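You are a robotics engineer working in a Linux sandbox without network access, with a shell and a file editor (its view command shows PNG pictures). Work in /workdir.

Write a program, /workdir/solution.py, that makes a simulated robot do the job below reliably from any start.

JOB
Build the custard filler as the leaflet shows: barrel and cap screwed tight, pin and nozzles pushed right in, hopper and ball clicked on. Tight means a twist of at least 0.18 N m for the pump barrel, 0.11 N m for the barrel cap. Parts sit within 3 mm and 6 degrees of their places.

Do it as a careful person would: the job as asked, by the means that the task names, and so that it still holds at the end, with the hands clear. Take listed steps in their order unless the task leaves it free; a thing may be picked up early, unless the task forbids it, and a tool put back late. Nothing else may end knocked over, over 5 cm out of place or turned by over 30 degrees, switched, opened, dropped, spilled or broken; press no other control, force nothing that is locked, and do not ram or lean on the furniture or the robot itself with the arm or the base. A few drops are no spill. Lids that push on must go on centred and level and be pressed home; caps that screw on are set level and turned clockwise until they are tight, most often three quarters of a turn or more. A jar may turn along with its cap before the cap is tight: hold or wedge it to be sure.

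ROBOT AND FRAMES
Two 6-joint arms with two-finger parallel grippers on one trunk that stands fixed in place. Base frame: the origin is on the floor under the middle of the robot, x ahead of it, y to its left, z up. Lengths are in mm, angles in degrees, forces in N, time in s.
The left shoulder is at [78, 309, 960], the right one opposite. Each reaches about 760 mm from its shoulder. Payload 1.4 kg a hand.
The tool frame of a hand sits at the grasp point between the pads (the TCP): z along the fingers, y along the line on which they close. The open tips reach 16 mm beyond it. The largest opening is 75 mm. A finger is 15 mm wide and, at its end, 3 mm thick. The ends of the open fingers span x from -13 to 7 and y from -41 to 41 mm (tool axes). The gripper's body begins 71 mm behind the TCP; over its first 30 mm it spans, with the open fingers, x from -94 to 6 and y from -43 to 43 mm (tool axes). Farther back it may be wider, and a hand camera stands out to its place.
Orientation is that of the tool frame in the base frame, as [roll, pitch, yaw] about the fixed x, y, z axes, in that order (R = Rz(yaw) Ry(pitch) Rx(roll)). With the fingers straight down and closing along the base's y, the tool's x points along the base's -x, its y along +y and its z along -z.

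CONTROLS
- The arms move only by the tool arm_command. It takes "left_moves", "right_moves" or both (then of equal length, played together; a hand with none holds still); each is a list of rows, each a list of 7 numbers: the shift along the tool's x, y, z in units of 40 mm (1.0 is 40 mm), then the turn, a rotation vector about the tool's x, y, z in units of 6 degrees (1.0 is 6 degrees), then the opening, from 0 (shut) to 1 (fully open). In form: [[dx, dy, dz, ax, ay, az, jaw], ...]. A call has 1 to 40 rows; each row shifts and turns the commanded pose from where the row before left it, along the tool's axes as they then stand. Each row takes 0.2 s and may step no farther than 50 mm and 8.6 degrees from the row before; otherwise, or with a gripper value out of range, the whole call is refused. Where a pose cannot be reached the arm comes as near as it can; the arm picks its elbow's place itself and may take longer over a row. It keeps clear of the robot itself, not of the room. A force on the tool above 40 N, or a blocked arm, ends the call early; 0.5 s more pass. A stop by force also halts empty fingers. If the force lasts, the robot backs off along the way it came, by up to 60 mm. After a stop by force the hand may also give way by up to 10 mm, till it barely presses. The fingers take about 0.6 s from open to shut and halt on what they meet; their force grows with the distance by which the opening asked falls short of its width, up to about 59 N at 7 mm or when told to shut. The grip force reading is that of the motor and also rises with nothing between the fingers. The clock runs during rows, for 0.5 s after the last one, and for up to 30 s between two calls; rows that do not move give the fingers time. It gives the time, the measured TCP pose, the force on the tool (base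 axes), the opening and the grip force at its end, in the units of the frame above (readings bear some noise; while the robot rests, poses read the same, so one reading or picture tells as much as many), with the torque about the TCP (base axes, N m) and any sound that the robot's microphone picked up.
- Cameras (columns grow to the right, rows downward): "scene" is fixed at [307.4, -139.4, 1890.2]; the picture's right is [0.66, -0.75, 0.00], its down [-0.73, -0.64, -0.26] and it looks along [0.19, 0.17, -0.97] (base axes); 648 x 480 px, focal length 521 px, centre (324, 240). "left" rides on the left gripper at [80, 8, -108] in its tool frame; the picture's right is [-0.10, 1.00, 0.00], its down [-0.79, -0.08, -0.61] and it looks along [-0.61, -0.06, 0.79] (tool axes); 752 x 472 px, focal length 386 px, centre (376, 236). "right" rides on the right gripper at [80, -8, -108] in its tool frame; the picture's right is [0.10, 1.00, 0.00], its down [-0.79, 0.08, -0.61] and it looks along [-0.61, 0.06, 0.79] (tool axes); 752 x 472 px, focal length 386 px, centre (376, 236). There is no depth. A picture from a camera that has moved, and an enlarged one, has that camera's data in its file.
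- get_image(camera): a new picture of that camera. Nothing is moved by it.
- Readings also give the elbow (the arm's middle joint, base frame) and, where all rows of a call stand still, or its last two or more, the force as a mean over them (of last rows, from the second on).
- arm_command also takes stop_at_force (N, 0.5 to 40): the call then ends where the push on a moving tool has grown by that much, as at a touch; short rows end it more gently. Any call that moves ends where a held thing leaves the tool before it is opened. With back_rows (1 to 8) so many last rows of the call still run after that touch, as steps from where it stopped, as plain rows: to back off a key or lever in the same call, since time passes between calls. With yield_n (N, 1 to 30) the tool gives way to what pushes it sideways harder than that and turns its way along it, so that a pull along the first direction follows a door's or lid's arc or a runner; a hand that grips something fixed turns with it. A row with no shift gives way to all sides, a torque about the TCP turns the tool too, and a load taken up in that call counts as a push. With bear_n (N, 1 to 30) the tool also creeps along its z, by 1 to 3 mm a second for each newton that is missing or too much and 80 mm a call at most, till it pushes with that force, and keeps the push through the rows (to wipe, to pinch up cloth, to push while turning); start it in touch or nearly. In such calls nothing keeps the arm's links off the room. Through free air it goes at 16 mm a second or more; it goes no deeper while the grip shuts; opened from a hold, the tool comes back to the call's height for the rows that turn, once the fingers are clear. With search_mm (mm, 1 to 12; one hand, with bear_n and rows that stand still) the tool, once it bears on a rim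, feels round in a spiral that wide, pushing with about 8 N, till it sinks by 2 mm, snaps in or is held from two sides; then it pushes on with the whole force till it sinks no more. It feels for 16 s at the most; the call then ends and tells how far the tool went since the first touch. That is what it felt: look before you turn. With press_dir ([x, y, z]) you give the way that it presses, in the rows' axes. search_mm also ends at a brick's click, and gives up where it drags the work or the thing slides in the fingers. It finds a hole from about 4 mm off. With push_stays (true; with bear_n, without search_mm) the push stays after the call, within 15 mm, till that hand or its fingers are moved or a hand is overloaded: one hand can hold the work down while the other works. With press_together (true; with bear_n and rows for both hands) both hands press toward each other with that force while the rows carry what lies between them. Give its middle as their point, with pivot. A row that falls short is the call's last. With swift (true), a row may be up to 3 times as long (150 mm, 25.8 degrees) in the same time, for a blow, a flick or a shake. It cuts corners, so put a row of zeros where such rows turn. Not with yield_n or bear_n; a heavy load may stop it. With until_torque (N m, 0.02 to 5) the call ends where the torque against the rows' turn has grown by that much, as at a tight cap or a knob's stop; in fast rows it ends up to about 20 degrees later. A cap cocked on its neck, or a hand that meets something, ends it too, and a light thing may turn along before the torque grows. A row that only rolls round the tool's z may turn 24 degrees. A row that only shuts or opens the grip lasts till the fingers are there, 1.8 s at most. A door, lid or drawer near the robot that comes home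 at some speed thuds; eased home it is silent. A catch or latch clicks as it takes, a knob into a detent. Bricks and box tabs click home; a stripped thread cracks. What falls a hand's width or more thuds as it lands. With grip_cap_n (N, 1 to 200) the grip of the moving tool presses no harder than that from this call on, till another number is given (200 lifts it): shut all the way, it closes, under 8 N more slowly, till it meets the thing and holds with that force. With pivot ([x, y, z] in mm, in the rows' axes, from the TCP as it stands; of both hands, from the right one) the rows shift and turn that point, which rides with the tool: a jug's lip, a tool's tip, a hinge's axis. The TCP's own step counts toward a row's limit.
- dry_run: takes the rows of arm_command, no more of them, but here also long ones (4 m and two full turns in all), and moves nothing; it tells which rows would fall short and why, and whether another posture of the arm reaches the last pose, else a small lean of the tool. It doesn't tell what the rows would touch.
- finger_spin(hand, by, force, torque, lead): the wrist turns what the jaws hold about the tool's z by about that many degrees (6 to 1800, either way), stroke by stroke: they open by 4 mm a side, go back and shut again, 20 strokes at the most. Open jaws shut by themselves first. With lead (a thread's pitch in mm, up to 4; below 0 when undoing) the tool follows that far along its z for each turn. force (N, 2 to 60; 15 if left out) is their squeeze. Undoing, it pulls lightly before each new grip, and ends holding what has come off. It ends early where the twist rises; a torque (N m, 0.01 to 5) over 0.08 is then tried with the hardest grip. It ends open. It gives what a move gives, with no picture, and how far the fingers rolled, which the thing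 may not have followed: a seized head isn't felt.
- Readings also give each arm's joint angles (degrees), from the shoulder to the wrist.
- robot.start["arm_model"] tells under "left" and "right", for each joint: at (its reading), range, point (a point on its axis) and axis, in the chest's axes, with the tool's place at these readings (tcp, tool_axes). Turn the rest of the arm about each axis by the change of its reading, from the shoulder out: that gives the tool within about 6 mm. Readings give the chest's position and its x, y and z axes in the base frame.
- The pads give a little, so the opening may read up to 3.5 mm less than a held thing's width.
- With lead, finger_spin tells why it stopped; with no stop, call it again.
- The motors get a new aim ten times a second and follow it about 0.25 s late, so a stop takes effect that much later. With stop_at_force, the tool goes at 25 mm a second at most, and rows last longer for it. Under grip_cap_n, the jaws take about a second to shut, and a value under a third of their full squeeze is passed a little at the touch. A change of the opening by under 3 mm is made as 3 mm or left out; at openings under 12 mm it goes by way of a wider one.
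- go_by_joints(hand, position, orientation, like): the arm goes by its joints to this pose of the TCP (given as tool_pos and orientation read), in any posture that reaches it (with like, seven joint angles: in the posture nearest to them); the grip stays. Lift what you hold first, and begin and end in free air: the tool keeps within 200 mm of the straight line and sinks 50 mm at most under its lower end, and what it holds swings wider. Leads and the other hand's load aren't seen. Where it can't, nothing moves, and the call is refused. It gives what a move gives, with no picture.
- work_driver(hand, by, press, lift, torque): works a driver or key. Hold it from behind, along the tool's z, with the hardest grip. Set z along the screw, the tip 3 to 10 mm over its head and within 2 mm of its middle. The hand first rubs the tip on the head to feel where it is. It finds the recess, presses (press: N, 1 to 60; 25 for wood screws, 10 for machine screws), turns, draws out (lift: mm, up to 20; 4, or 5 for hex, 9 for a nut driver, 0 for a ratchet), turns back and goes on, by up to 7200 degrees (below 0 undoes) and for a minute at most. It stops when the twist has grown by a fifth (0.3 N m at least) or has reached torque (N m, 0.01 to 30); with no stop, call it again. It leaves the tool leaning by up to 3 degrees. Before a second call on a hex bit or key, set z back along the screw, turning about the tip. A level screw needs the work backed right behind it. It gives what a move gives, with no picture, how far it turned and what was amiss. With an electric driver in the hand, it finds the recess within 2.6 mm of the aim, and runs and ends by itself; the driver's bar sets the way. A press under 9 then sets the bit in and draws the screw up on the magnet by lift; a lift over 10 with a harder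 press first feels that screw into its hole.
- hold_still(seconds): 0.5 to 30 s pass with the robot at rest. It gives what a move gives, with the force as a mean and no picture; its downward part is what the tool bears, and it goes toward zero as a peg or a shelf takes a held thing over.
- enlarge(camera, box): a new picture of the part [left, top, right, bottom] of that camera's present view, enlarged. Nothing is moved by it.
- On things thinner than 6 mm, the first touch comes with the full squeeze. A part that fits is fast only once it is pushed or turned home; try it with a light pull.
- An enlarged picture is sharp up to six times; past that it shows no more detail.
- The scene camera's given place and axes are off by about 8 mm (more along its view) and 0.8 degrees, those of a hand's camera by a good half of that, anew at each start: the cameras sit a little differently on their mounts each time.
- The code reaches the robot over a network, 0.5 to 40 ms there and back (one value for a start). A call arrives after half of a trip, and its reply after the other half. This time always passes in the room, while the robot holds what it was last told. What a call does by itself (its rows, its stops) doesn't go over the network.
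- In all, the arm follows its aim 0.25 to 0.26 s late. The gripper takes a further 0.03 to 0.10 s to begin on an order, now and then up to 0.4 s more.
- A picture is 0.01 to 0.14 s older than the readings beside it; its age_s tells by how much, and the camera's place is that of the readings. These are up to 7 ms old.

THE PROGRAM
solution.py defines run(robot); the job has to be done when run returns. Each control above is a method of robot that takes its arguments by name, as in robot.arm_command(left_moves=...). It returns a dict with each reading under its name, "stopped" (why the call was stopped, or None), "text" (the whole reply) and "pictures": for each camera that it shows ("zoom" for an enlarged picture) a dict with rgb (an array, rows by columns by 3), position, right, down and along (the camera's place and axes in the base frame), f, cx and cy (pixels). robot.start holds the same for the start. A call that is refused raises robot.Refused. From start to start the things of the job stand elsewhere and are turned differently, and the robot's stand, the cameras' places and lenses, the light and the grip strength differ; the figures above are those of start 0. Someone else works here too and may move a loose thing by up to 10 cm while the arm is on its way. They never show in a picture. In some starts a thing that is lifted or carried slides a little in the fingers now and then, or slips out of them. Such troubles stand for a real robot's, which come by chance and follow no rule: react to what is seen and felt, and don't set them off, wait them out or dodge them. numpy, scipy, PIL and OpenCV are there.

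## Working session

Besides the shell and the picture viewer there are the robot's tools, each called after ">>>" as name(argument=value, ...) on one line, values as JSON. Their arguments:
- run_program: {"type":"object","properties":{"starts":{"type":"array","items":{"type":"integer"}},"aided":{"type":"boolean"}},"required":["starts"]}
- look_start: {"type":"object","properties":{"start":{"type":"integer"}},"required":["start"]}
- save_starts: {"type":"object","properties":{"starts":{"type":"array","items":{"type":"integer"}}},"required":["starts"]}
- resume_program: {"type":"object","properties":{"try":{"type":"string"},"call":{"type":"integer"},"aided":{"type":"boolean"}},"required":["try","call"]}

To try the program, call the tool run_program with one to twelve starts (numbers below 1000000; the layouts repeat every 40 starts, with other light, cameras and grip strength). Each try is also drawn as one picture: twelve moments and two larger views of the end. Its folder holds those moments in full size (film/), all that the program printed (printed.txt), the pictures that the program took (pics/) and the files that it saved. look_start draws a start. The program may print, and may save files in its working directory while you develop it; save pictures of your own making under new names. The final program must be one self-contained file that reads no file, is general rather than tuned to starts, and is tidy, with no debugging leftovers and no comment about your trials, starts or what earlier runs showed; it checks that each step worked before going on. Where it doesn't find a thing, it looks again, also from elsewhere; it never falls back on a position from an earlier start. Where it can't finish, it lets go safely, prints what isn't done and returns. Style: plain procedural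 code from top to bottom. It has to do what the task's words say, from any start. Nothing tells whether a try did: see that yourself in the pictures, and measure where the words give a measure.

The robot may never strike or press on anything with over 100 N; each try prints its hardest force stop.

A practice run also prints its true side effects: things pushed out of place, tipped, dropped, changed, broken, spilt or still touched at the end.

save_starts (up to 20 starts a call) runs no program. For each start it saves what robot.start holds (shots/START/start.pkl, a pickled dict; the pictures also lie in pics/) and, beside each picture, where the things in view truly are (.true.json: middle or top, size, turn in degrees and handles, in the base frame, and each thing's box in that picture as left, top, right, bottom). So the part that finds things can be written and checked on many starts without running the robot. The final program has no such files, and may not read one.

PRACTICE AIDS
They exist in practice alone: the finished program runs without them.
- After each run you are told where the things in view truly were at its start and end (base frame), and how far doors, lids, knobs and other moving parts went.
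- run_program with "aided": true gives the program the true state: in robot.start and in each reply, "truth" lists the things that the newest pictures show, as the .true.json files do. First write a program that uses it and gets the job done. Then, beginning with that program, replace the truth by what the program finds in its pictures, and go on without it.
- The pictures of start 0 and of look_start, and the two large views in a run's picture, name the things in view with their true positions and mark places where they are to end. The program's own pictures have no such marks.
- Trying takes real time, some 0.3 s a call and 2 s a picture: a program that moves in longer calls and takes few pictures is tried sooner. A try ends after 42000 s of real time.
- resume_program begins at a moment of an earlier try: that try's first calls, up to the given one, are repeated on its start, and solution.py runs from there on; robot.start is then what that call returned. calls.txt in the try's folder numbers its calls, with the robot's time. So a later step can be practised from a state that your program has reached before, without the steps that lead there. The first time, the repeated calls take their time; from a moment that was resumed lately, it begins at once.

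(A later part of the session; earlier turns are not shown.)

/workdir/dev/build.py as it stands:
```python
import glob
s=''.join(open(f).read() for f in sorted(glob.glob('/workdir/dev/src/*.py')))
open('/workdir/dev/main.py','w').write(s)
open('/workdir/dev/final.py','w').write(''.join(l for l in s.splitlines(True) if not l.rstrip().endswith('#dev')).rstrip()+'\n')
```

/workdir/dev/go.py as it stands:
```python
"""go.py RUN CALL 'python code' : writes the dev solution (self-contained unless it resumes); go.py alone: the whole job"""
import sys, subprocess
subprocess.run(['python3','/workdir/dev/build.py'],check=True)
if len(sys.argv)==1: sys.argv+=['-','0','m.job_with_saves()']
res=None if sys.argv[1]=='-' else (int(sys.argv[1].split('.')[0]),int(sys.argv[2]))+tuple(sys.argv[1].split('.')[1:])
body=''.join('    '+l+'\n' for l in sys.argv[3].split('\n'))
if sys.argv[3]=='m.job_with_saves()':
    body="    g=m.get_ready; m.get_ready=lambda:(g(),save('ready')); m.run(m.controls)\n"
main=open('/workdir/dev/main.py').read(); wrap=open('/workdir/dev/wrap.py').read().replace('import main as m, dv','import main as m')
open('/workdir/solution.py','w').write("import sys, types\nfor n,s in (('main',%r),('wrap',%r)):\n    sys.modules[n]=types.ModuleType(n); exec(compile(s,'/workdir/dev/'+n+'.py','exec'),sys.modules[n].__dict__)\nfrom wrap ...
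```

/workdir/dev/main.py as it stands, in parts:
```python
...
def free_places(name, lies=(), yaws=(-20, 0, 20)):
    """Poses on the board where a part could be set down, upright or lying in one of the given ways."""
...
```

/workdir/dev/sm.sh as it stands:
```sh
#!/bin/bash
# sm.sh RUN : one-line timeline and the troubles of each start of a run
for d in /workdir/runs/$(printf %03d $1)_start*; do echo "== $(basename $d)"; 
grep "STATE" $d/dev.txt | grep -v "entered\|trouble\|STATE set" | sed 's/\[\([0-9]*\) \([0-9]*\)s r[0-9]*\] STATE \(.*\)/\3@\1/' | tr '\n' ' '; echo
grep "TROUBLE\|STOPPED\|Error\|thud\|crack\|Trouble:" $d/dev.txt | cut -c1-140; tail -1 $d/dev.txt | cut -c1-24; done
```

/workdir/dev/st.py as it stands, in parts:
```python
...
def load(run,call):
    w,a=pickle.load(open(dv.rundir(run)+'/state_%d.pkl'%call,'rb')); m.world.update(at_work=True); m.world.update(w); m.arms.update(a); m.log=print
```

```bash
cd /workdir/dev; sed -n 1,330p src/g_handling.py
```

```text
# ---------------------------------------------------------------- taking parts up

def locate(name, pictures, lenience):
    """Measures a loose part in close pictures. Tells whether it still stands about where it was thought to."""
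    part, others, guess, best = kind(name), things([name]) + STAND, world['loose'][name], (None, 0)
    for wide, slope in ((5, 2 if part['axis'] is Y else 0.4), (8, 7)):
        spread = [wide, wide, wide * len(pictures) / 2, slope, slope, wide / 2 * (part['axis'] is not Z or guess[2, 2] < 0.9)]
        result = fit(pictures, part['shape'], guess, shift(carried(guess, part['middle'])), spread, others)
        best = result if result[1] > best[1] + 0.03 else best
        if best[1] > 0.45:
            break
    if best[1] < (0.45 if part['opaque'] else 0.37) - lenience:
        find_again(name, carried(guess, part['middle']))
        return False
    at, best = best[0], (best[0], 0)
    for roll in (0, 180, 90, 270) if name == 'handle' else ():
        for end in (at @ turn(X, roll), at @ turn(X, roll) @ shift([117.3, 0, 0]) @ turn(Z, 180)):
            best = max(best, (end, peg_shows(pictures, end)), key=lambda result: result[1])
        if best[1] > 0.4:
            break
    world['loose'][name] = best[0]
    change = untwist(inverse(guess) @ best[0])
    return length(change[:3]) < 15 and length(change[3:]) < 20


def grasp(hand, name, at, tool, squeeze):
    """Shuts the fingers on a part, which should be at a pose for which the tool was to be at another."""
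    arm, part = arms[hand], kind(name)
    log('pick miss', untwist(inverse(tool) @ tool_of(hand)).round(1))  #dev
    shut_jaw(hand, squeeze)
    log('gap', arm['gap'], 'for', part['width'], untwist(inverse(tool) @ tool_of(hand)).round(1))  #dev
    arm.update(held=name, grip=inverse(tool_of(hand)) @ at, pinched=carried(inverse(tool_of(hand)) @ tool, FINGERTIP),
               lean=np.eye(4))
    move_in_grip(hand, shift(-arm['pinched'][1] * Y))
    return holding(hand)


def move_in_grip(hand, motion):
    """Takes note of a motion of the held part, given in the tool's frame."""
    arms[hand].update(grip=motion @ arms[hand]['grip'], pinched=carried(motion, arms[hand]['pinched']))


def holding(hand):
    """Whether the fingers stand as far apart as the part in them is wide."""
    width = kind(arms[hand]['held'])['width']
    return max(width - 4.5, 0.25 * width) < arms[hand]['gap'] < width + 3


def pick(name):
    """Takes a part up. Gives the hand, and a free place where it is to be set down or None if it can go to its seat."""
    part = kind(name)
    if name not in world['loose']:
        raise Trouble('the %s is not to be found' % name)
    for tries in range(7):
        choice = plan(name, world['body'] @ shift(SEATS[name]))
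        if choice is None:  # it may have been seen wrongly
            find_again(name, carried(world['loose'][name], part['middle']))
            choice = plan(name, world['body'] @ shift(SEATS[name]))
        if choice is None:
            raise Trouble('the %s is out of reach' % name)
        hand, hold, world['loose'][name], change, place = choice
        open_jaw(hand, part['width'] + 18)
        travel(hand, shift(52 * Z) @ world['loose'][name] @ hold)
        pictures, lenience = [snap(hand)], min(0.03 * tries, 0.09)
        if not locate(name, pictures, lenience):
            continue
        settle(hand, shift(22 * Z) @ world['loose'][name] @ hold)
        # It takes both pictures to tell how far off a see-through part is.
        if not locate(name, [snap(hand)] + ([] if part['opaque'] else pictures), lenience):
            continue
        descend(hand, world['loose'][name] @ hold)
        if grasp(hand, name, world['loose'][name], world['loose'][name] @ hold, part['squeeze']):
            low = tool_of(hand)
            glide(hand, shift(25 * Z) @ low)
            if see_held(hand, [snap(hand, held_points(hand))], things([name])):
                miss = carried(inverse(arms[hand]['grip']), FINGERTIP) - carried(hold, FINGERTIP)
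                log('pinch', name, miss.round(1))  #dev
                if tries > 1 or place is not None or length(miss) < 6 and (miss[2] > -1.8 or not name.startswith('ring')):
                    arms[hand]['grip'] = arms[hand]['grip'] @ change
                    del world['loose'][name]
                    return hand, place
            if holding(hand):
                descend(hand, low)
        open_jaw(hand, part['width'] + 18)
        glide(hand, shift(35 * Z) @ tool_of(hand))
    raise Trouble('the %s cannot be taken up' % name)


def held_pose(hand):
    return tool_of(hand) @ arms[hand]['grip']


def held_points(hand):
    skin = carried(tool_of(hand), load_of(hand))
    return np.vstack([skin + 12, skin - 12])


def see_held(hand, pictures, blockers):
    """Measures how the part sits in the fingers. Tells whether it is there."""
    arm, shape = arms[hand], kind(arms[hand]['held'])['shape']
    pinch = tool_of(hand) @ shift([-2, 0, 10])
    move_in_grip(hand, shift(-arm['pinched'][1] * Y))  # what is pinched stays midway between the fingers
    best = fit(pictures, shape, held_pose(hand), pinch, [0] * 6, blockers)
    for margin, spread in ((0.015, [1, 0.5, 1, 0.7, 2, 0.7]), (0.04, [4, 0.6, 4, 2, 7, 2]), (0.06, [7, 1, 7, 4, 16, 4])):
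        result = fit(pictures, shape, held_pose(hand), pinch, spread, blockers)
        best = result if result[1] > best[1] + margin else best
        if best[1] > 0.52:
            break
    if best[1] > 0.38:
        move_in_grip(hand, inverse(tool_of(hand)) @ best[0] @ inverse(arm['grip']))
    return best[1] > (0.38 if kind(arm['held'])['opaque'] else 0.3) and holding(hand)


def let_go(hand, way=-Z):
    """Opens the fingers and draws them back against a direction."""
    open_jaw(hand, max(kind(arms[hand]['held'])['width'] + 10, 30 * arms[hand]['held'].startswith('ring')))
    glide(hand, shift(-30 * way) @ tool_of(hand), 50)


def set_down(hand, place):
    """Sets the held part down on the board."""
    arm, tool = arms[hand], place @ inverse(arms[hand]['grip'])
    travel(hand, shift(30 * Z) @ tool)
    glide(hand, shift(-4 * Z) @ tool, 35)
    world['loose'][arm['held']] = held_pose(hand)
    let_go(hand)


def put_aside(hand):
    """Sets the held part down on a free place that the hand reaches well, as upright as the grip allows."""
    arm, part = arms[hand], kind(arms[hand]['held'])
    places = (free_places(arm['held'], yaws=(0,))[:, None] @ turn(Z, np.arange(0, 360, 20))).reshape(-1, 4, 4)
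    for lean in turn(arm['grip'][1, :3], np.array([0, 15, -15, 30, -30, 60, -60, 90, -90])):
        grip = arm['grip'] @ inverse(grounded(part, lean)) @ part['foot']
        eases = ease(hand, shift(np.outer([0, 30], Z)) @ (places @ inverse(grip))[:, None], part['width'] + 10, things())
        if eases.max(initial=0) > 0:
            worths = np.where(eases > 0, eases - length(places[:, :3, 3] - held_pose(hand)[:3, 3]) / 600, -9)
            arm['grip'] = grip
            return set_down(hand, places[worths.argmax()])
    raise Trouble('there is no room to set the %s down' % arm['held'])


# ---------------------------------------------------------------- putting parts in

def assembly(without=None):
    """The shape of the parts that are fitted."""
    return [solid for name, seat in world['fitted'].items() if name != without
            for solid in placed(kind(name)['shape'], world['body'] @ seat)]


def seat_of(name):
    """A part's seat in the body's frame, shifted with the part that it goes into or onto."""
    part, mouth = kind(name), SEATS[name] - kind(name)['entry'] * kind(name)['way']
    moved = world['fitted'][part['mate']] @ inverse(shift(SEATS[part['mate']])) if part['mate'] else np.eye(4)
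    return moved @ shift(SEATS[name]) if name == 'ball' else shift(SEATS[name] + carried(moved, mouth) - mouth)


def way_of(name):
    return (world['body'] @ seat_of(name))[:3, :3] @ kind(name)['way']


def look(hand, name, wide=1.5):
    """Measures the body, the mate and the held part from close by a part's seat. Gives an enlarged picture."""
    part, arm = kind(name), arms[hand]
    mouth = world['body'] @ shift(SEATS[name] - part['entry'] * part['way'])
    held = placed(part['shape'], held_pose(hand)) if arm['held'] else []
    points = corners(mouth[:3, 3], 35)
    pictures = [snap(hand), snap(hand, np.vstack([points, held_points(hand)]) if held else points)]
    best = None, 0
    for spread in (wide, 6, 12):
        at, _ = fit(pictures[:1], BODY, world['body'], mouth, [spread] * 3 + [spread / 6] * 3, held + assembly())
        result = fit(pictures, BODY, at, mouth, [1, 1, 1, 0.25, 0.25, 0.25], held + assembly())
        best = result if result[1] > best[1] + 0.03 else best
        if best[1] > 0.48:
            break
    if best[1] < 0.4:
        world['body_lost'] = True
        raise Trouble('the body is not to be seen from the seat of the %s' % name)
    world['body'] = best[0]
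    body, mate = placed(BODY, world['body']), part['mate']
    if mate and held:
        at = world['body'] @ world['fitted'][mate]
        slack = (at, [0.7, 0.7, 0.7, 1, 5, 0.5]) if mate == 'handle' else (mouth, [1.2, 1.2, 0.5, 0.8, 0.8, 0.4])
        at, quality = fit(pictures, kind(mate)['shape'], at, *slack, held + body + assembly(mate))
        if quality > 0.4:
            world['fitted'][mate] = inverse(world['body']) @ at
    if held and not see_held(hand, pictures[1:], body + assembly(name)):
        raise Trouble('the %s has left the fingers' % name)
    log('look', name, misfit(hand, name).round(1) if held else '', (seat_of(name)[:3, 3] - SEATS[name]).round(1) if mate else '', verr(name, inverse(world['body']) @ held_pose(hand)) if held else '')  #dev
    return pictures[1]


def come_near(hand, name, tool):
    """Goes to a pose near a part's seat, given in the body's frame, after a look from farther off."""
    for back in (45, 20, 0):
        off = shift(back * (backward(world['body'] @ tool) + 0.5 * Z)) @ world['body'] @ tool
        joints = joints_for(hand, off)
        if min(room_in_joints(joints) - 3, joints[2] - 36, clearance(hand, [joints], arms[hand]['gap'], things(), load_of(hand))[0] - 8) > 0:
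            break
    travel(hand, off)
    look(hand, name, 5)
    travel(hand, world['body'] @ tool)


def misfit(hand, name):
    """The shift and turn of the held part from its seat."""
    return untwist(inverse(world['body'] @ seat_of(name)) @ held_pose(hand))


def short_of(hand, name):
    """How far the held part, or the corner that it leads with, still has to go along its way."""
    return (arms[hand]['lean'][:3, 3] - misfit(hand, name)[:3]) @ kind(name)['way']


def inside(name, at, lead=0):
    """Whether a part at a pose is past the mouth of its seat. A corner that it leads with may be farther in."""
    part, error = kind(name), untwist(inverse(world['body'] @ seat_of(name)) @ at)[:3]
    return (lead - error @ part['way'] < max(part['entry'] - part['bite'], part['drop'] + 1.5)
            and length(np.cross(error, part['way'])) < part['play'])


def entered(hand, name):
    return inside(name, held_pose(hand), arms[hand]['lean'][:3, 3] @ kind(name)['way'])


def tool_before(hand, name, back, aside=0):
    """The tool's pose when the held part is that far from its seat. Once well in, it heads for the plain seat."""
    arm, part = arms[hand], kind(name)
    seat = seat_of(name) if back > max(part['entry'] - 20, 4) else shift(SEATS[name])
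    return world['body'] @ seat @ shift(aside - back * part['way']) @ arm['lean'] @ inverse(arm['grip'])


def sideways(hand, name):
    """The direction across a part's way in which the camera judges distances worst, and the one square to it."""
    across = np.cross(held_pose(hand)[:3, 3] - eye_of(hand)[:3, 3], way_of(name))
    return np.cross(way_of(name), across) / length(across), across / length(across)


def rock(hand, name, force):
    """Pushes the held part lightly along its way and moves it round, so that it slips in."""
    angles, sizes = np.arange(20) * np.pi / 3, np.r_[np.linspace(0.7, 1.7, 15), 1.3, 0.9, 0.5, 0, 0]
    round_and_round = np.c_[np.sin(angles), 0.7 * np.sin(angles - np.minimum(angles, np.pi / 2))] * sizes[:, None]
    push(hand, tool_before(hand, name, short_of(hand, name)), held_pose(hand)[:3, 3],
         force * way_of(name) + round_and_round @ sideways(hand, name))
    log('rock', misfit(hand, name).round(1))  #dev


def leaning(hand, name):
    """How the held part leans at the mouth of its seat, the way that it is then drawn, and where it is set straight.

    A ring leads with the side away from the fingers, and ends with the inner finger on top of the boss. The tray leads
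    with a corner by the fingers. A nozzle leans about its tip. The handle keeps off the stop behind its fork.
    """
    arm, part = arms[hand], kind(name)
    pinch = carried(inverse(arm['grip']), arm['pinched']) * [1, 1, 0]
    if name.startswith('ring'):
        draw = pinch / length(pinch)
        return shift(-1.5 * draw) @ turn(np.cross(draw, Z), part['lean']), draw, (part['entry'] - 8.5, -3 * draw)
    if name == 'tray':
        draw = np.sqrt(0.5) * np.array([np.sign(pinch[0]), -1, 0])
        return shift(6.7 * Z - 3.5 * draw) @ turn(np.cross(Z, draw), part['lean']), 1.2 * draw, (-2, 5.5 * draw)
    if name.startswith('nozzle'):
        return shift(3 * Z) @ turn(X, -part['lean']), 0.6 * Z, (part['entry'] - 10, 2.5 * Z)
    off = 3 * X * (name == 'handle')
    return shift(off) @ turn(X, part['lean']), -Y, (part['entry'] - 10, off - 4 * Y)


def enter(hand, name):
    """Steers the held part by sight into the mouth of its seat. Where it sticks, it tries again a little aside.

    A part with little play leans, so that one edge dips in first, and is drawn against that side of the mouth.
    """
    arm, part, upright = arms[hand], kind(name), kind(name)['way'][2] != 0
    for aside in part['step'] * np.array([0, 0, 1, -1, 0, 2, -2, 0]):
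        joints = joints_for(hand, tool_before(hand, name, part['entry']))
        if min(room_in_joints(joints), clearance(hand, [joints], arm['gap'], things(), touch=True)[0] + 4) < 0:
            break
        arm['lean'], draw, straight = leaning(hand, name)
        offset = shift(aside * sideways(hand, name)[0])
        for _ in range(4):
            settle(hand, offset @ tool_before(hand, name, part['entry'] + 10), way_of(name))
            look(hand, name)
            error = untwist(inverse(offset @ tool_before(hand, name, short_of(hand, name)) @ arm['grip']) @ held_pose(hand))
            if length(error[:3]) < (3 if upright else 2) and length(error[3:]) < 2 and short_of(hand, name) > part['entry'] + 6:
                break
        if upright:
            trim(hand, arm['grip'][:3, 3], (offset @ tool_before(hand, name, part['entry']) @ arm['grip'])[:3, 3])
            depth = part['entry'] - max(7, part['bite'] + 3)
            lower = (depth - short_of(hand, name)) / levers(hand, held_pose(hand)[:3, 3])[0][1, 2]
            lead = (arm['lag'][0] + arm['lag'][1]) / 2 + lower * np.array([[0.3], [0.6], [0.8], [1], [1]])
            play(hand, resting(hand) + lead * np.eye(6)[1])
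        else:
            glide(hand, offset @ tool_before(hand, name, part['entry'] - 8), 14)
        log('dip', aside, misfit(hand, name).round(1))  #dev
        if part['lean']:
            glide(hand, tool_before(hand, name, part['entry'] - 6, 8 * draw), 14)
            log('wipe', misfit(hand, name).round(1))  #dev
            arm['lean'] = np.eye(4)
            glide(hand, tool_before(hand, name, *straight), 20)
            log('straight', misfit(hand, name).round(1))  #dev
        if not entered(hand, name):
            rock(hand, name, 2.5)
        look(hand, name)
        if entered(hand, name):
            if part['mate'] == 'piston':  # the rod leans with the part that is now round it
                world['fitted']['piston'] = shift(SEATS['piston'])
            return
        glide(hand, shift((short_of(hand, name) - part['entry'] - 16) * way_of(name)) @ tool_of(hand), 40)
    raise Trouble('the %s does not go into its seat' % name)


def feed(hand, name):
    """Moves the held part on along its way, a little at a time, until it is at its depth or sticks."""
    part = kind(name)
    for _ in range(8):
        if short_of(hand, name) < part['drop'] + 1.5:
            return
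        back = max(short_of(hand, name) - 14, part['drop'] - 1)
        glide(hand, tool_before(hand, name, back), 35)
        log('feed', round(back, 1), misfit(hand, name).round(1), arms[hand]['force'])  #dev
        if short_of(hand, name) > back + 4:
            rock(hand, name, 3.5)
            if short_of(hand, name) > back + 4:
                return


def hold_body(hand, name):
    """Bears down on the body with one hand, while the other stays with the part that it is about to push."""
    other = arms[OTHER[hand]]
    other['stays'] = arm_shape(OTHER[hand], other['joints'] + other['offsets'], other['gap'])
```

```bash
cd /workdir/dev; sed -n 331,640p src/g_handling.py
```

```text
    # Only a hold on the plate's front keeps the pin's high push from tipping the body.
    tools, eases = touches(PLATE_SPOTS[:4] + [(60, -115, 12)] if name == 'pin' else PLATE_SPOTS)
    if eases.max() <= 0:
        raise Trouble('there is no room for the %s hand on the body' % hand)
    tool = world['body'] @ tools[np.argmax(eases - np.abs(tools[:, 0, 3] - SEATS[name][0]) / 400 - length(tools[:, :2, 2]) / 5)]
    open_jaw(hand, 0)
    travel(hand, shift(30 * Z) @ tool)
    glide(hand, shift(-6 * Z) @ tool, 35)
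    moves = levers(hand, tool[:3, 3])[0]
    give = length(np.degrees(moves[:, 2]) / 1000 / STIFFNESS @ moves)  # mm for each newton
    push(hand, tool_of(hand), carried(tool_of(hand), FINGER_CORNER), np.outer(np.linspace(2, min(30, STRAIN / give), 10), -Z))
    log('holding', give, untwist(inverse(tool) @ tool_of(hand)).round(1), arms[hand]['force'])  #dev


def release_body(hand):
    relax(hand)
    glide(hand, shift(30 * Z) @ tool_of(hand))
    travel(hand, HOME)
    arms[OTHER[hand]]['stays'] = []


def lead_of(hand):
    """How far the fingertips are ahead of the shoulder of the pin or nozzle that they hold."""
    return carried(inverse(arms[hand]['grip']), FINGERTIP)[1]


def press(hand, name):
    """Pushes the held part on until it snaps in, stops at its seat, or is held too far ahead to go farther.

    The force only rises while the part hardly moves. Gives how far from its seat the part was last seen.
    """
    arm, part, snaps, seat = arms[hand], kind(name), world['snaps'], carried(world['body'], SEATS[name])
    force, left, harder, plain = 12 if name == 'ball' else 4, short_of(hand, name), False, part['fit'] == 'push'
    for _ in range(16):
        if plain:
            rock(hand, name, force)
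        else:
            push(hand, tool_before(hand, name, short_of(hand, name)), held_pose(hand)[:3, 3],
                 np.outer(force - np.array([3, 2, 1, 0, 0, 0]), way_of(name)))
        if world['snaps'] > snaps:
            world['clicked'].add(name)
            break
        look(hand, name)
        left, last = short_of(hand, name), left
        log('PUSH', round(force), misfit(hand, name).round(1), arms[hand]['force'], round(raised(hand, force, 99))); truth(name)  #dev
        if left < -8 or length(carried(world['body'], SEATS[name]) - seat) > 20 or not arm['aim_known']:
            raise Trouble('the body gives way as the %s is pushed' % name)
        stopped = last - left < 1 and (left < 1 or left < 5.5 and harder and force > 15)
        if plain and (stopped or left < 0.45 * part['entry'] and lead_of(hand) > -6.5):
            break
        harder = not plain or last - left < 4 and left > 1
        force = raised(hand, force, 4 * harder)
    else:
        raise Trouble('the %s does not go home' % name)
    relax(hand)
    return left


def centre(hand, name, tolerance):
    """Moves the held part by sight until it is within a tolerance, along each of the body's axes, of its seat."""
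    lead = np.zeros(3)
    for _ in range(6):
        look(hand, name)
        error = SEATS[name] - carried(inverse(world['body']), held_pose(hand)[:3, 3])
        log('centre', error.round(1))  #dev
        if np.all(np.abs(error) < tolerance):
            return
        lead = 0.7 * lead + error * (np.abs(error) > tolerance) * 0.8
        glide(hand, shift(world['body'][:3, :3] @ (error + lead)) @ tool_of(hand), 25)


def see_seated(hand, name):
    """Measures where a part that has been let go sits: at its seat, on the way in or cocked. Gives that pose in the
    body's frame, or None."""
    part, close, best = kind(name), look(hand, name, 2), (None, 0)
    blockers, along = placed(BODY, world['body']) + assembly(name), np.abs(part['way'])
    guesses = [(part['drop'] * bool(part['tight']) / 2, np.eye(4), [*(1.5 + 1.5 * along), 2, 2, 1])]
    for axis in (0 * X, X, -X, Y, -Y):
        guesses.append((part['entry'] / 2, turn(axis, 17), [*(3 + part['entry'] / 3 * along), 7, 7, 3]))
    for k, (back, cocked, spread) in enumerate(guesses):
        guess = world['body'] @ seat_of(name) @ shift(-back * part['way']) @ cocked
        result = fit([close], part['shape'], guess, guess @ shift(part['middle']), spread, blockers)
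        best = result if result[1] > best[1] + 0.06 else best
        if best[1] > (0.6 if k > 1 else 0.5):
            break
    log('SEATED', name, round(best[1], 2), best[1] and untwist(inverse(world['body'] @ shift(SEATS[name])) @ best[0]).round(1), best[1] and verr(name, inverse(world['body']) @ best[0]))  #dev
    return inverse(world['body']) @ best[0] if best[1] > 0.38 else None


def reach_down(hand, name, tools, merits, gap):
    """Comes down with open fingers to the best of some poses at a part's seat. Gives that pose."""
    ups = Z - tools[:, 2, 1:2] * tools[:, :3, 1]  # square to the line on which the fingers close
    ways = shift((ups / length(ups)[:, None])[:, None] * [[0], [30], [42]]) @ tools[:, None]
    eases = ease(hand, world['body'] @ ways[:, ::2], gap, things([name]))
    if eases.max() <= 0:
        raise Trouble('there is no room for the hand at the %s' % name)
    tool, near, far = ways[np.argmax(np.where(eases > 0, eases + 5 * eases.clip(0, 0.4) + merits, -99))]
    open_jaw(hand, gap)
    come_near(hand, name, far)
    settle(hand, world['body'] @ near)
    look(hand, name)
    descend(hand, world['body'] @ tool)
    return world['body'] @ tool


def push_ring(hand, name, high):
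    """Pushes a ring that hangs cocked on its boss down, with a finger on each side and both toward its high side."""
    ways = np.array([pointing(heading, tilt) for heading in range(0, 360, 10) for tilt in (6, 18, 30, 42)])
    across = np.cross(ways[:, :3, 1], Z)
    spots = SEATS[name] + Z + 7 * np.clip(2 * across @ high, -1, 1)[:, None] * across
    tool = reach_down(hand, name, shift(spots) @ ways @ shift(-FINGER_CORNER), 2 * np.abs(ways[:, :3, 1] @ high) - ways[:, 2, 2], 39)
    glide(hand, shift(14 * world['body'][:3, :3] @ high - 8 * Z) @ tool_of(hand), 25)
    log('ring push', high.round(1), pretty(inverse(world['body']) @ tool_of(hand)), carried(inverse(world['body'] @ shift(SEATS[name])) @ tool_of(hand), FINGER_CORNER).round(1))  #dev
    glide(hand, shift(35 * Z) @ tool)


def retake_ring(hand, name, high):
    """Takes a ring that is hooked on the top of its boss up again, by its high side."""
    part = kind(name)
    level = shift(SEATS[name] + (part['drop'] + 1) * Z - 2 * high)
    tools = (level @ part['turns'][:, None] @ part['grasps']).reshape(-1, 4, 4)
    tool = reach_down(hand, name, tools, ((tools @ [*FINGERTIP, 1])[:, :3] - level[:3, 3]) @ high / 4 - tools[:, 2, 2], 24)
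    if grasp(hand, name, world['body'] @ level, tool, part['squeeze']):
        del world['fitted'][name]
    else:
        open_jaw(hand, 24)
    glide(hand, shift(20 * Z) @ tool)


def take_in_hole(hand, name):
    """Takes a pin or nozzle that sticks in its hole far back, so that the fingers will not meet the body."""
    part = kind(name)
    at = shift(SEATS[name] + (carried(inverse(world['body']), world['loose'][name][:3, 3]) - SEATS[name]) * Y)
    holds = np.array([grasp_at((0, -10.5, -9), 90, tilt, False) for tilt in range(10, part['steepest'] + 1, 4)])
    tools = (at @ part['turns'][:, None] @ holds).reshape(-1, 4, 4)
    roomy = ease(hand, world['body'] @ tools[:, None], part['width'], helper_aside()[0]) > 0
    tool = reach_down(hand, name, tools, 2 * roomy + tools[:, 1, 2] - np.abs(tools[:, 2, 1]), part['width'] + 18)
    del world['loose'][name]
    if not grasp(hand, name, world['body'] @ at, tool, part['squeeze']):
        open_jaw(hand, part['width'] + 18)
        glide(hand, shift(30 * Z) @ tool)
        world['fitted'][name] = at
        check_seat(hand, name)
        raise Trouble('the %s cannot be taken in its hole' % name)


def sits_well(name, at):
    """Whether a pose in the body's frame is as near to a part's seat as it need be for the work to go on."""
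    part = kind(name)
    error = untwist(inverse(shift(SEATS[name])) @ at)
    lateral, back = length(np.cross(error[:3], part['way'])), -error[:3] @ part['way']
    slant = length(error[3:] if part['axis'] is None else np.cross(error[3:], part['axis']))
    most = {'handle': (3.3, 2.5, 4), 'tray': (4, 2.8, 2.2), 'spring': (7, 7, 12), 'piston': (5, 5, 9)}.get(name, (4, 3.6, 7) if part['fit'] == 'push' else (4, 3.5, 5))
    return np.all(np.array([lateral, abs(back) - 7 * bool(part['tight']), slant]) < most)


def inspect(hand, name, here):
    """How a part that has been let go sits, seen from here or from elsewhere: its pose in the body's frame, or None."""
    seen, seat = None, carried(world['body'], SEATS[name] + kind(name)['middle'])
    for view in (None, (190, 30), (190, 20, 30), (190, 40, -30))[not here:]:
        tool = view and viewpoint(hand, seat, *view)
        if tool is not None:
            open_jaw(hand, 75)
            travel(hand, tool)
        elif view:
            continue
        at = see_seated(hand, name)
        if at is not None and (sits_well(name, at) or seen is not None and length(at[:3, 3] - seen[:3, 3]) < 2):
            return at
        seen = seen if at is None else at
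    return seen


def check_seat(hand, name, here=True):
    """Makes sure that a part that has been let go sits in its seat. One that does not is counted as loose again."""
    at = inspect(hand, name, here)
    for pushes in range(8 * name.startswith('ring')):
        if at is None or sits_well(name, at) or length(at[:2, 3] - SEATS[name][:2]) > 10:
            break
        high = -at[:3, 2] * [1, 1, 0] / (length(at[:2, 2]) + 1e-6)
        if pushes >= 3 and at[2, 3] + 18 * length(at[:2, 2]) > SEATS[name][2] + 17.5:
            retake_ring(hand, name, high)
        else:
            push_ring(hand, name, high)
        if arms[hand]['held'] or pushes == 7:
            raise Trouble('the %s hangs on its boss' % name)
        at = inspect(hand, name, True)
    if at is not None and sits_well(name, at):
        world['fitted'][name] = at
        return
    del world['fitted'][name]
    if at is None:
        find_again(name, carried(world['body'], SEATS[name]))
    else:
        world['loose'][name] = world['body'] @ at
    raise Trouble('the %s does not sit right' % name)


def bring(name):
    """Takes a part up, unless a hand has it already, and steers it into the mouth of its seat. Gives that hand."""
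    hand = next((hand for hand in SIDE if arms[hand]['held'] == name), None)
    if hand is None and kind(name)['fit'] == 'push' and name in world['loose'] and inside(name, world['loose'][name]):
        hand = pushing_hand()
        take_in_hole(hand, name)
    while hand is None:
        hand, place = pick(name)
        if place is not None:
            hand = set_down(hand, place)
    if not entered(hand, name):
        come_near(hand, name, inverse(world['body']) @ tool_before(hand, name, kind(name)['entry'] + 20))
        enter(hand, name)
    save('entered ' + name)  #dev
    return hand


def push_home(hand, name):
    """Pushes the held pin or nozzle right in, while the other hand holds the body.

    Fingers that may have met the body before that take it anew, farther back.
    """
    for tries in range(3):
        if tries:
            world['loose'][name] = held_pose(hand)
            let_go(hand, way_of(name))
            take_in_hole(hand, name)
        left = short_of(hand, name)
        if left > 0.45 * kind(name)['entry'] or lead_of(hand) < -6.5:
            hold_body(OTHER[hand], name)
            left = press(hand, name)
            release_body(OTHER[hand])
            if left < 1.2 or lead_of(hand) < -10:
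                return


def put_in(name):
    """Puts a part into its seat and lets go of it."""
    hand, part = bring(name), kind(name)
    if part['fit'] == 'push':
        push_home(hand, name)
    else:
        feed(hand, name)
    if part['fit'] == 'loose' and short_of(hand, name) > part['drop'] + 6:
        raise Trouble('the %s sticks on its way in' % name)
    if part['fit'] == 'snap' and name not in world['clicked']:
        press(hand, name)
    world['fitted'][name] = shift(SEATS[name])
    if name in TOLERANCES:
        centre(hand, name, TOLERANCES[name])
    let_go(hand, way_of(name))
    if name != 'ball':
        check_seat(hand, name)


# ---------------------------------------------------------------- screwing

def stroke(hand, name, holds, squeeze, readings):
    """Grips a fitted part at the first hold, turns it through the others and lets go. Gives the highest twist read."""
    arm, torque = arms[hand], 0
    at = world['body'] @ shift([*SEATS[name][:2], world['fitted'][name][2, 3]])
    glide(hand, at @ holds[0], 40)
    if not grasp(hand, name, at, at @ holds[0], squeeze):
        open_jaw(hand, kind(name)['width'] + 16)
        return 0
    for stretch in np.array_split(holds[1:], readings):
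        reply = follow(hand, joints_for(hand, shift(-3 * Z) @ at @ stretch))
        torque = max(torque, arm['torque'][2] + np.cross(tool_of(hand)[:3, 3] - at[:3, 3], arm['force'])[2] / 1000)
        log('stroke', round(squeeze), len(holds), 'twist %.2f' % torque, arm['gap'], untwist(inverse(at @ stretch[-1]) @ tool_of(hand)).round(1), arm['force'], arm['torque'])  #dev
        if reply['stopped']:
            break
    open_jaw(hand, kind(name)['width'] + 16)
    set_aim(hand, resting(hand))  # the aim drifts in long turns
    follow(hand, joints_for(hand, at @ holds[::-1]))
    return torque


def screw(name):
    """Turns a part down its thread in long strokes with a grip that slips at the end, then tight in short firm ones."""
    part, (hand, holds) = kind(name), plan_strokes(name)
    middle = holds[len(holds) // 2 - 2:][:5]
    open_jaw(hand, part['width'] + 16)
    come_near(hand, name, world['fitted'][name] @ shift(20 * Z) @ holds[len(holds) // 2])
    follow(hand, joints_for(hand, world['body'] @ world['fitted'][name] @ shift(5 * Z) @ holds[len(holds) // 2::-1]))
    turned, firm, torque, height, last, more = 0, 0, 0, part['drop'], np.inf, 0
    for _ in range(30):
        at = see_seated(hand, name)
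        if at is not None:
            world['fitted'][name], height = at, at[2, 3] - SEATS[name][2]
        if firm >= 2:
            break
        stalled = height < 0.4 or height > last - 0.01 * len(holds)
        if torque > part['tight'] + 0.04 or stalled and (turned > 600 or height < 1.5):
            torque, last = stroke(hand, name, middle, 8 + 85 * part['tight'] + more, len(middle) - 1), np.inf
            firm = firm + 1 if torque > part['tight'] + 0.12 else 0
            more = min(more + 2.5 * (firm == 0 and torque > part['tight'] - 0.02), 40 * part['tight'])
        else:
            torque, last = stroke(hand, name, holds, 75 * part['tight'], 1), height
            turned, firm = turned + 6 * (len(holds) - 1), 0
    glide(hand, shift(30 * Z) @ tool_of(hand))
    if firm < 2 or height > 2.5:
        if height > part['drop'] - 1:  # it has not caught its thread
            world['loose'][name] = world['body'] @ world['fitted'].pop(name)
        raise Trouble('the %s does not screw tight' % name)
```

```bash
cd /workdir/dev; cp -r src src_v19; python3 go.py; cat st.py; cat t58.py | head -40
```

```text
"""load(run,call): put a saved state into main for offline tests"""
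import pickle,numpy as np, main as m, dv
def load(run,call):
    w,a=pickle.load(open(dv.rundir(run)+'/state_%d.pkl'%call,'rb')); m.world.update(at_work=True); m.world.update(w); m.arms.update(a); m.log=print
import st, main as m, numpy as np, sys
np.set_printoptions(linewidth=220,suppress=True,precision=2)
def parts(body):
    kept, names, eases = dict(m.world), list(m.SEATS), []
    for name in ('pin','nozzle 1','nozzle 2'):
        m.world.update(body=body, loose={}, fitted={before: m.shift(m.SEATS[before]) for before in names[:names.index(name)]})
        eases.append(m.reach(name, body @ m.shift(m.SEATS[name]), True)[0].max())
    h=m.helper_aside()[1]
    m.world.update(kept); return np.array(eases+[h])
mid=m.shift(-45*m.Y)
for run,call in (('69.57',76),('69.44',82),('82.22',91),('83.24',81)):
    st.load(run,call); B=m.world['board']; print(run,m.untwist(B).round())
    for mv in ((-22,29,-11),(-26,28,-8.5),(-28,21,-6),(-33,21,-9),(-38,12,-9)):
        print('  ',mv,parts(B@mid@m.twist([mv[0],mv[1],0,0,0,mv[2]])@m.inverse(mid)))
```

```bash
cd /workdir/dev; cat > t59.py <<'E'
import st, main as m, numpy as np
for run,call in (('69.57',76),('69.44',82),('82.22',91),('83.24',81)):
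    st.load(run,call)
    print(run,[(n,len(m.free_places(n))) for n in ('ring 1','barrel','handle','hopper','lid','tray','nozzle 1','pin')])
E
python3 t59.py
```

```text
69.57 [('ring 1', 13), ('barrel', 13), ('handle', 15), ('hopper', 6), ('lid', 4), ('tray', 18), ('nozzle 1', 38), ('pin', 56)]
69.44 [('ring 1', 12), ('barrel', 11), ('handle', 13), ('hopper', 5), ('lid', 3), ('tray', 18), ('nozzle 1', 36), ('pin', 56)]
82.22 [('ring 1', 12), ('barrel', 11), ('handle', 13), ('hopper', 5), ('lid', 3), ('tray', 18), ('nozzle 1', 34), ('pin', 58)]
83.24 [('ring 1', 14), ('barrel', 13), ('handle', 14), ('hopper', 6), ('lid', 4), ('tray', 18), ('nozzle 1', 40), ('pin', 55)]
```

>>> run_program(starts=[64,97,62,84])

```text
start 64: the program ran to its end; ended at 1845 s after 1447 calls; force stops 0; side effects: none; picture: runs/088_start64/film.png
truly, at the start (base frame, mm): filler body middle [380.0, -334.0, 855.0], turned -134.0 degrees; valve cone middle [492.0, -98.0, 764.0], turned -134.0 degrees; seal ring middle [604.0, 16.0, 763.0], turned -134.0 degrees; valve cone middle [450.0, -141.0, 764.0], turned -134.0 degrees; seal ring middle [545.0, -44.0, 763.0], turned -134.0 degrees; return spring middle [281.0, -507.0, 767.0], turned -134.0 degrees; piston middle [535.0, -182.0, 788.0], turned -134.0 degrees; dose collar middle [231.0, -557.0, 759.0], turned -134.0 degrees; pump handle middle [215.0, -695.0, 776.0], turned -134.0 degrees; pivot pin middle [103.0, -549.0, 772.0], turned -134.0 degrees; drip catcher middle [320.0, -588.0, 761.0], turned -134.0 degrees; filling nozzle middle [202.0, -444.0, 772.0], turned -134.0 degrees; filling nozzle middle [153.0, -494.0, 772.0], turned -134.0 degrees; hopper top middle [628.0, -245.0, 767.0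], turned -134.0 degrees; pump barrel middle [661.0, -54.0, 789.0], turned -134.0 degrees; barrel cap middle [598.0, -118.0, 761.0], turned -134.0 degrees
truly, at the end (base frame, mm): filler body middle [423.0, -337.0, 855.0], turned -143.0 degrees; valve cone middle [396.0, -413.0, 834.0], turned 144.0 degrees; seal ring middle [396.0, -413.0, 818.0], turned -125.0 degrees; seal ring middle [517.0, -323.0, 818.0], turned 142.0 degrees; return spring middle [397.0, -414.0, 849.0], turned -83.0 degrees; piston middle [397.0, -414.0, 900.0], turned 176.0 degrees; dose collar middle [396.0, -414.0, 912.0], turned -154.0 degrees; pump handle middle [406.0, -407.0, 953.0], turned -142.0 degrees; drip catcher middle [349.0, -335.0, 773.0], turned -143.0 degrees; filling nozzle middle [340.0, -363.0, 796.0], turned -143.0 degrees; filling nozzle middle [380.0, -333.0, 796.0], turned -143.0 degrees; hopper top middle [516.0, -323.0, 938.0], turned 163.0 degrees; pump barrel middle [396.0, -414.0, 859.0], turned -129.0 degrees; barrel cap middle [396.0, -414.0, 896.0], turned -146.0 degrees; ball grip middle [359.0, -444.0, 968.0], turned -95.0 degrees; custard hopper middle [516.0, -323.0, 876.0], turned -105.0 degrees
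The custard filler is built.

start 97: the program ran to its end; ended at 2039 s after 1720 calls; force stops 0; side effects: none; picture: runs/088_start97/film.png
truly, at the start (base frame, mm): filler body middle [376.0, -327.0, 855.0], turned -135.0 degrees; valve cone middle [490.0, -92.0, 764.0], turned -135.0 degrees; seal ring middle [603.0, 22.0, 763.0], turned -135.0 degrees; valve cone middle [448.0, -135.0, 764.0], turned -135.0 degrees; seal ring middle [543.0, -39.0, 763.0], turned -135.0 degrees; return spring middle [276.0, -499.0, 767.0], turned -135.0 degrees; piston middle [533.0, -177.0, 788.0], turned -135.0 degrees; dose collar middle [226.0, -549.0, 759.0], turned -135.0 degrees; pump handle middle [209.0, -687.0, 776.0], turned -135.0 degrees; pivot pin middle [98.0, -541.0, 772.0], turned -135.0 degrees; drip catcher middle [315.0, -580.0, 761.0], turned -135.0 degrees; filling nozzle middle [198.0, -436.0, 772.0], turned -135.0 degrees; filling nozzle middle [148.0, -486.0, 772.0], turned -135.0 degrees; hopper top middle [625.0, -240.0, 767.0], turned -135.0 degrees; pump barrel middle [659.0, -49.0, 789.0], turned -135.0 degrees; barrel cap middle [596.0, -113.0, 761.0], turned -135.0 degrees
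truly, at the end (base frame, mm): filler body middle [416.0, -332.0, 855.0], turned -145.0 degrees; seal ring middle [385.0, -407.0, 818.0], turned -118.0 degrees; valve cone middle [509.0, -322.0, 834.0], turned 131.0 degrees; seal ring middle [509.0, -321.0, 818.0], turned 169.0 degrees; return spring middle [387.0, -406.0, 849.0], turned -94.0 degrees; piston middle [386.0, -407.0, 900.0], turned 173.0 degrees; dose collar middle [386.0, -408.0, 912.0], turned -25.0 degrees; pump handle middle [396.0, -401.0, 953.0], turned -144.0 degrees; pivot pin middle [386.0, -179.0, 759.0], turned -109.0 degrees; drip catcher middle [359.0, -568.0, 761.0], turned -134.0 degrees; filling nozzle middle [199.0, -436.0, 772.0], turned -135.0 degrees; filling nozzle middle [149.0, -486.0, 772.0], turned -135.0 degrees; hopper top middle [626.0, -240.0, 767.0], turned -135.0 degrees; pump barrel middle [386.0, -407.0, 859.0], turned -131.0 degrees; barrel cap middle [386.0, -407.0, 896.0], turned -159.0 degrees; ball grip middle [174.0, -602.0, 767.0], turned -135.0 degrees
Stopped: the pin does not go into its seat.
Not done: pin, ball, tray, nozzle 1, nozzle 2, hopper, lid.

start 62: the program ran to its end; ended at 1970 s after 1587 calls; force stops 0; side effects: none; picture: runs/088_start62/film.png
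truly, at the start (base frame, mm): filler body middle [388.0, -323.0, 855.0], turned -135.0 degrees; valve cone middle [503.0, -88.0, 764.0], turned -135.0 degrees; seal ring middle [616.0, 25.0, 763.0], turned -135.0 degrees; valve cone middle [460.0, -130.0, 764.0], turned -135.0 degrees; seal ring middle [556.0, -35.0, 763.0], turned -135.0 degrees; return spring middle [287.0, -495.0, 767.0], turned -135.0 degrees; piston middle [545.0, -173.0, 788.0], turned -135.0 degrees; dose collar middle [238.0, -544.0, 759.0], turned -135.0 degrees; pump handle middle [220.0, -682.0, 776.0], turned -135.0 degrees; drip catcher middle [326.0, -576.0, 761.0], turned -135.0 degrees; filling nozzle middle [210.0, -431.0, 772.0], turned -135.0 degrees; filling nozzle middle [160.0, -481.0, 772.0], turned -135.0 degrees; hopper top middle [637.0, -236.0, 767.0], turned -135.0 degrees; pump barrel middle [672.0, -45.0, 789.0], turned -135.0 degrees; barrel cap middle [609.0, -109.0, 761.0], turned -135.0 degrees; ball grip middle [185.0, -597.0, 767.0], turned -135.0 degrees
truly, at the end (base frame, mm): filler body middle [424.0, -307.0, 855.0], turned -137.0 degrees; seal ring middle [405.0, -386.0, 818.0], turned -138.0 degrees; valve cone middle [405.0, -386.0, 834.0], turned -149.0 degrees; seal ring middle [514.0, -283.0, 818.0], turned 179.0 degrees; return spring middle [406.0, -386.0, 849.0], turned -89.0 degrees; piston middle [405.0, -385.0, 900.0], turned -179.0 degrees; dose collar middle [405.0, -385.0, 912.0], turned -144.0 degrees; pump handle middle [415.0, -378.0, 953.0], turned -136.0 degrees; pivot pin middle [454.0, -335.0, 945.0], turned -137.0 degrees; drip catcher middle [350.0, -310.0, 773.0], turned -137.0 degrees; filling nozzle middle [380.0, -307.0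, 796.0], turned -137.0 degrees; filling nozzle middle [343.0, -342.0, 796.0], turned -137.0 degrees; hopper top middle [515.0, -282.0, 938.0], turned -172.0 degrees; pump barrel middle [405.0, -386.0, 859.0], turned -134.0 degrees; barrel cap middle [405.0, -386.0, 896.0], turned -152.0 degrees; ball grip middle [372.0, -420.0, 968.0], turned -65.0 degrees
The custard filler is built.

start 84: the program ran to its end; ended at 1885 s after 1498 calls; force stops 0; side effects: none; picture: runs/088_start84/film.png
truly, at the start (base frame, mm): filler body middle [392.0, -331.0, 855.0], turned -137.0 degrees; valve cone middle [513.0, -99.0, 764.0], turned -137.0 degrees; seal ring middle [629.0, 11.0, 763.0], turned -137.0 degrees; valve cone middle [470.0, -141.0, 764.0], turned -137.0 degrees; seal ring middle [568.0, -48.0, 763.0], turned -137.0 degrees; return spring middle [287.0, -500.0, 767.0], turned -137.0 degrees; piston middle [553.0, -185.0, 788.0], turned -137.0 degrees; dose collar middle [236.0, -548.0, 759.0], turned -137.0 degrees; pump handle middle [214.0, -686.0, 776.0], turned -137.0 degrees; pivot pin middle [107.0, -536.0, 772.0], turned -137.0 degrees; drip catcher middle [323.0, -582.0, 761.0], turned -137.0 degrees; filling nozzle middle [211.0, -434.0, 772.0], turned -137.0 degrees; filling nozzle middle [160.0, -483.0, 772.0], turned -137.0 degrees; hopper top middle [643.0, -252.0, 767.0], turned -137.0 degrees; pump barrel middle [684.0, -62.0, 789.0], turned -137.0 degrees; barrel cap middle [619.0, -124.0, 761.0], turned -137.0 degrees
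truly, at the end (base frame, mm): filler body middle [432.0, -324.0, 855.0], turned -142.0 degrees; seal ring middle [407.0, -401.0, 818.0], turned -122.0 degrees; valve cone middle [407.0, -401.0, 834.0], turned -177.0 degrees; seal ring middle [525.0, -308.0, 818.0], turned 173.0 degrees; return spring middle [407.0, -400.0, 849.0], turned -97.0 degrees; piston middle [408.0, -401.0, 900.0], turned 175.0 degrees; dose collar middle [408.0, -402.0, 912.0], turned -13.0 degrees; pump handle middle [417.0, -395.0, 953.0], turned -141.0 degrees; drip catcher middle [358.0, -321.0, 773.0], turned -142.0 degrees; filling nozzle middle [388.0, -320.0, 796.0], turned -142.0 degrees; filling nozzle middle [350.0, -352.0, 796.0], turned -142.0 degrees; hopper top middle [526.0, -308.0, 938.0], turned -177.0 degrees; pump barrel middle [407.0, -401.0, 859.0], turned -137.0 degrees; barrel cap middle [407.0, -401.0, 896.0], turned -172.0 degrees; ball grip middle [371.0, -432.0, 968.0], turned -62.0 degrees; custard hopper middle [525.0, -308.0, 876.0], turned -126.0 degrees
The custard filler is built.
```

```bash
cd /workdir/dev; ./sm.sh 88 | cut -c1-220 | head -70
```

```text
== 088_start62
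ready@76 room@252 ring 1@334 ring 2@416 cone 1@454 cone 2@493 barrel@650 spring@688 piston@729 cap@914 collar@958 handle@1000 pin@1113 ball@1157 tray@1219 nozzle 1@1346 nozzle 2@1444 hopper@1529 lid@1583 
[1262 1511s r2421] TROUBLE there is no free way for the right arm 
[1266 1522s r2436] TROUBLE there is no free way for the right arm 
[1270 1534s r2452] TROUBLE there is no free way for the right arm 
[1586 1967s r3422]     g
== 088_start64
ready@81 room@260 ring 1@319 ring 2@359 cone 1@399 cone 2@437 barrel@607 spring@645 piston@686 cap@841 collar@879 handle@921 pin@1038 ball@1083 tray@1134 nozzle 1@1227 nozzle 2@1324 hopper@1388 lid@1443 
[1446 1842s r3313]     g
== 088_start84
ready@81 room@264 ring 1@303 ring 2@382 cone 1@420 cone 2@458 barrel@622 spring@679 piston@722 cap@877 collar@916 handle@957 pin@1058 ball@1128 tray@1169 nozzle 1@1276 nozzle 2@1373 hopper@1442 lid@1494 
[1497 1882s r3342]     g
== 088_start97
ready@90 room@225 ring 1@367 ring 2@450 cone 1@487 cone 2@524 barrel@699 spring@757 piston@795 cap@968 collar@1007 handle@1055 
[340 413s r559] STOPPED stopped in row 3 (right hand): the held thing left the tool; the commanded pose is now the measured one
[1171 1403s r1967] TROUBLE the pin does not go into its seat 
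[1267 1515s r2212] TROUBLE the pin does not go into its seat 
[1387 1649s r2476] TROUBLE the pin does not go into its seat 
[1493 1765s r2743] TROUBLE the pin does not go into its seat 
[1614 1912s r3018] TROUBLE the pin does not go into its seat 
[1711 2025s r3250] TROUBLE the pin does not go into its seat 
[1719 2036s r3262]     g
```

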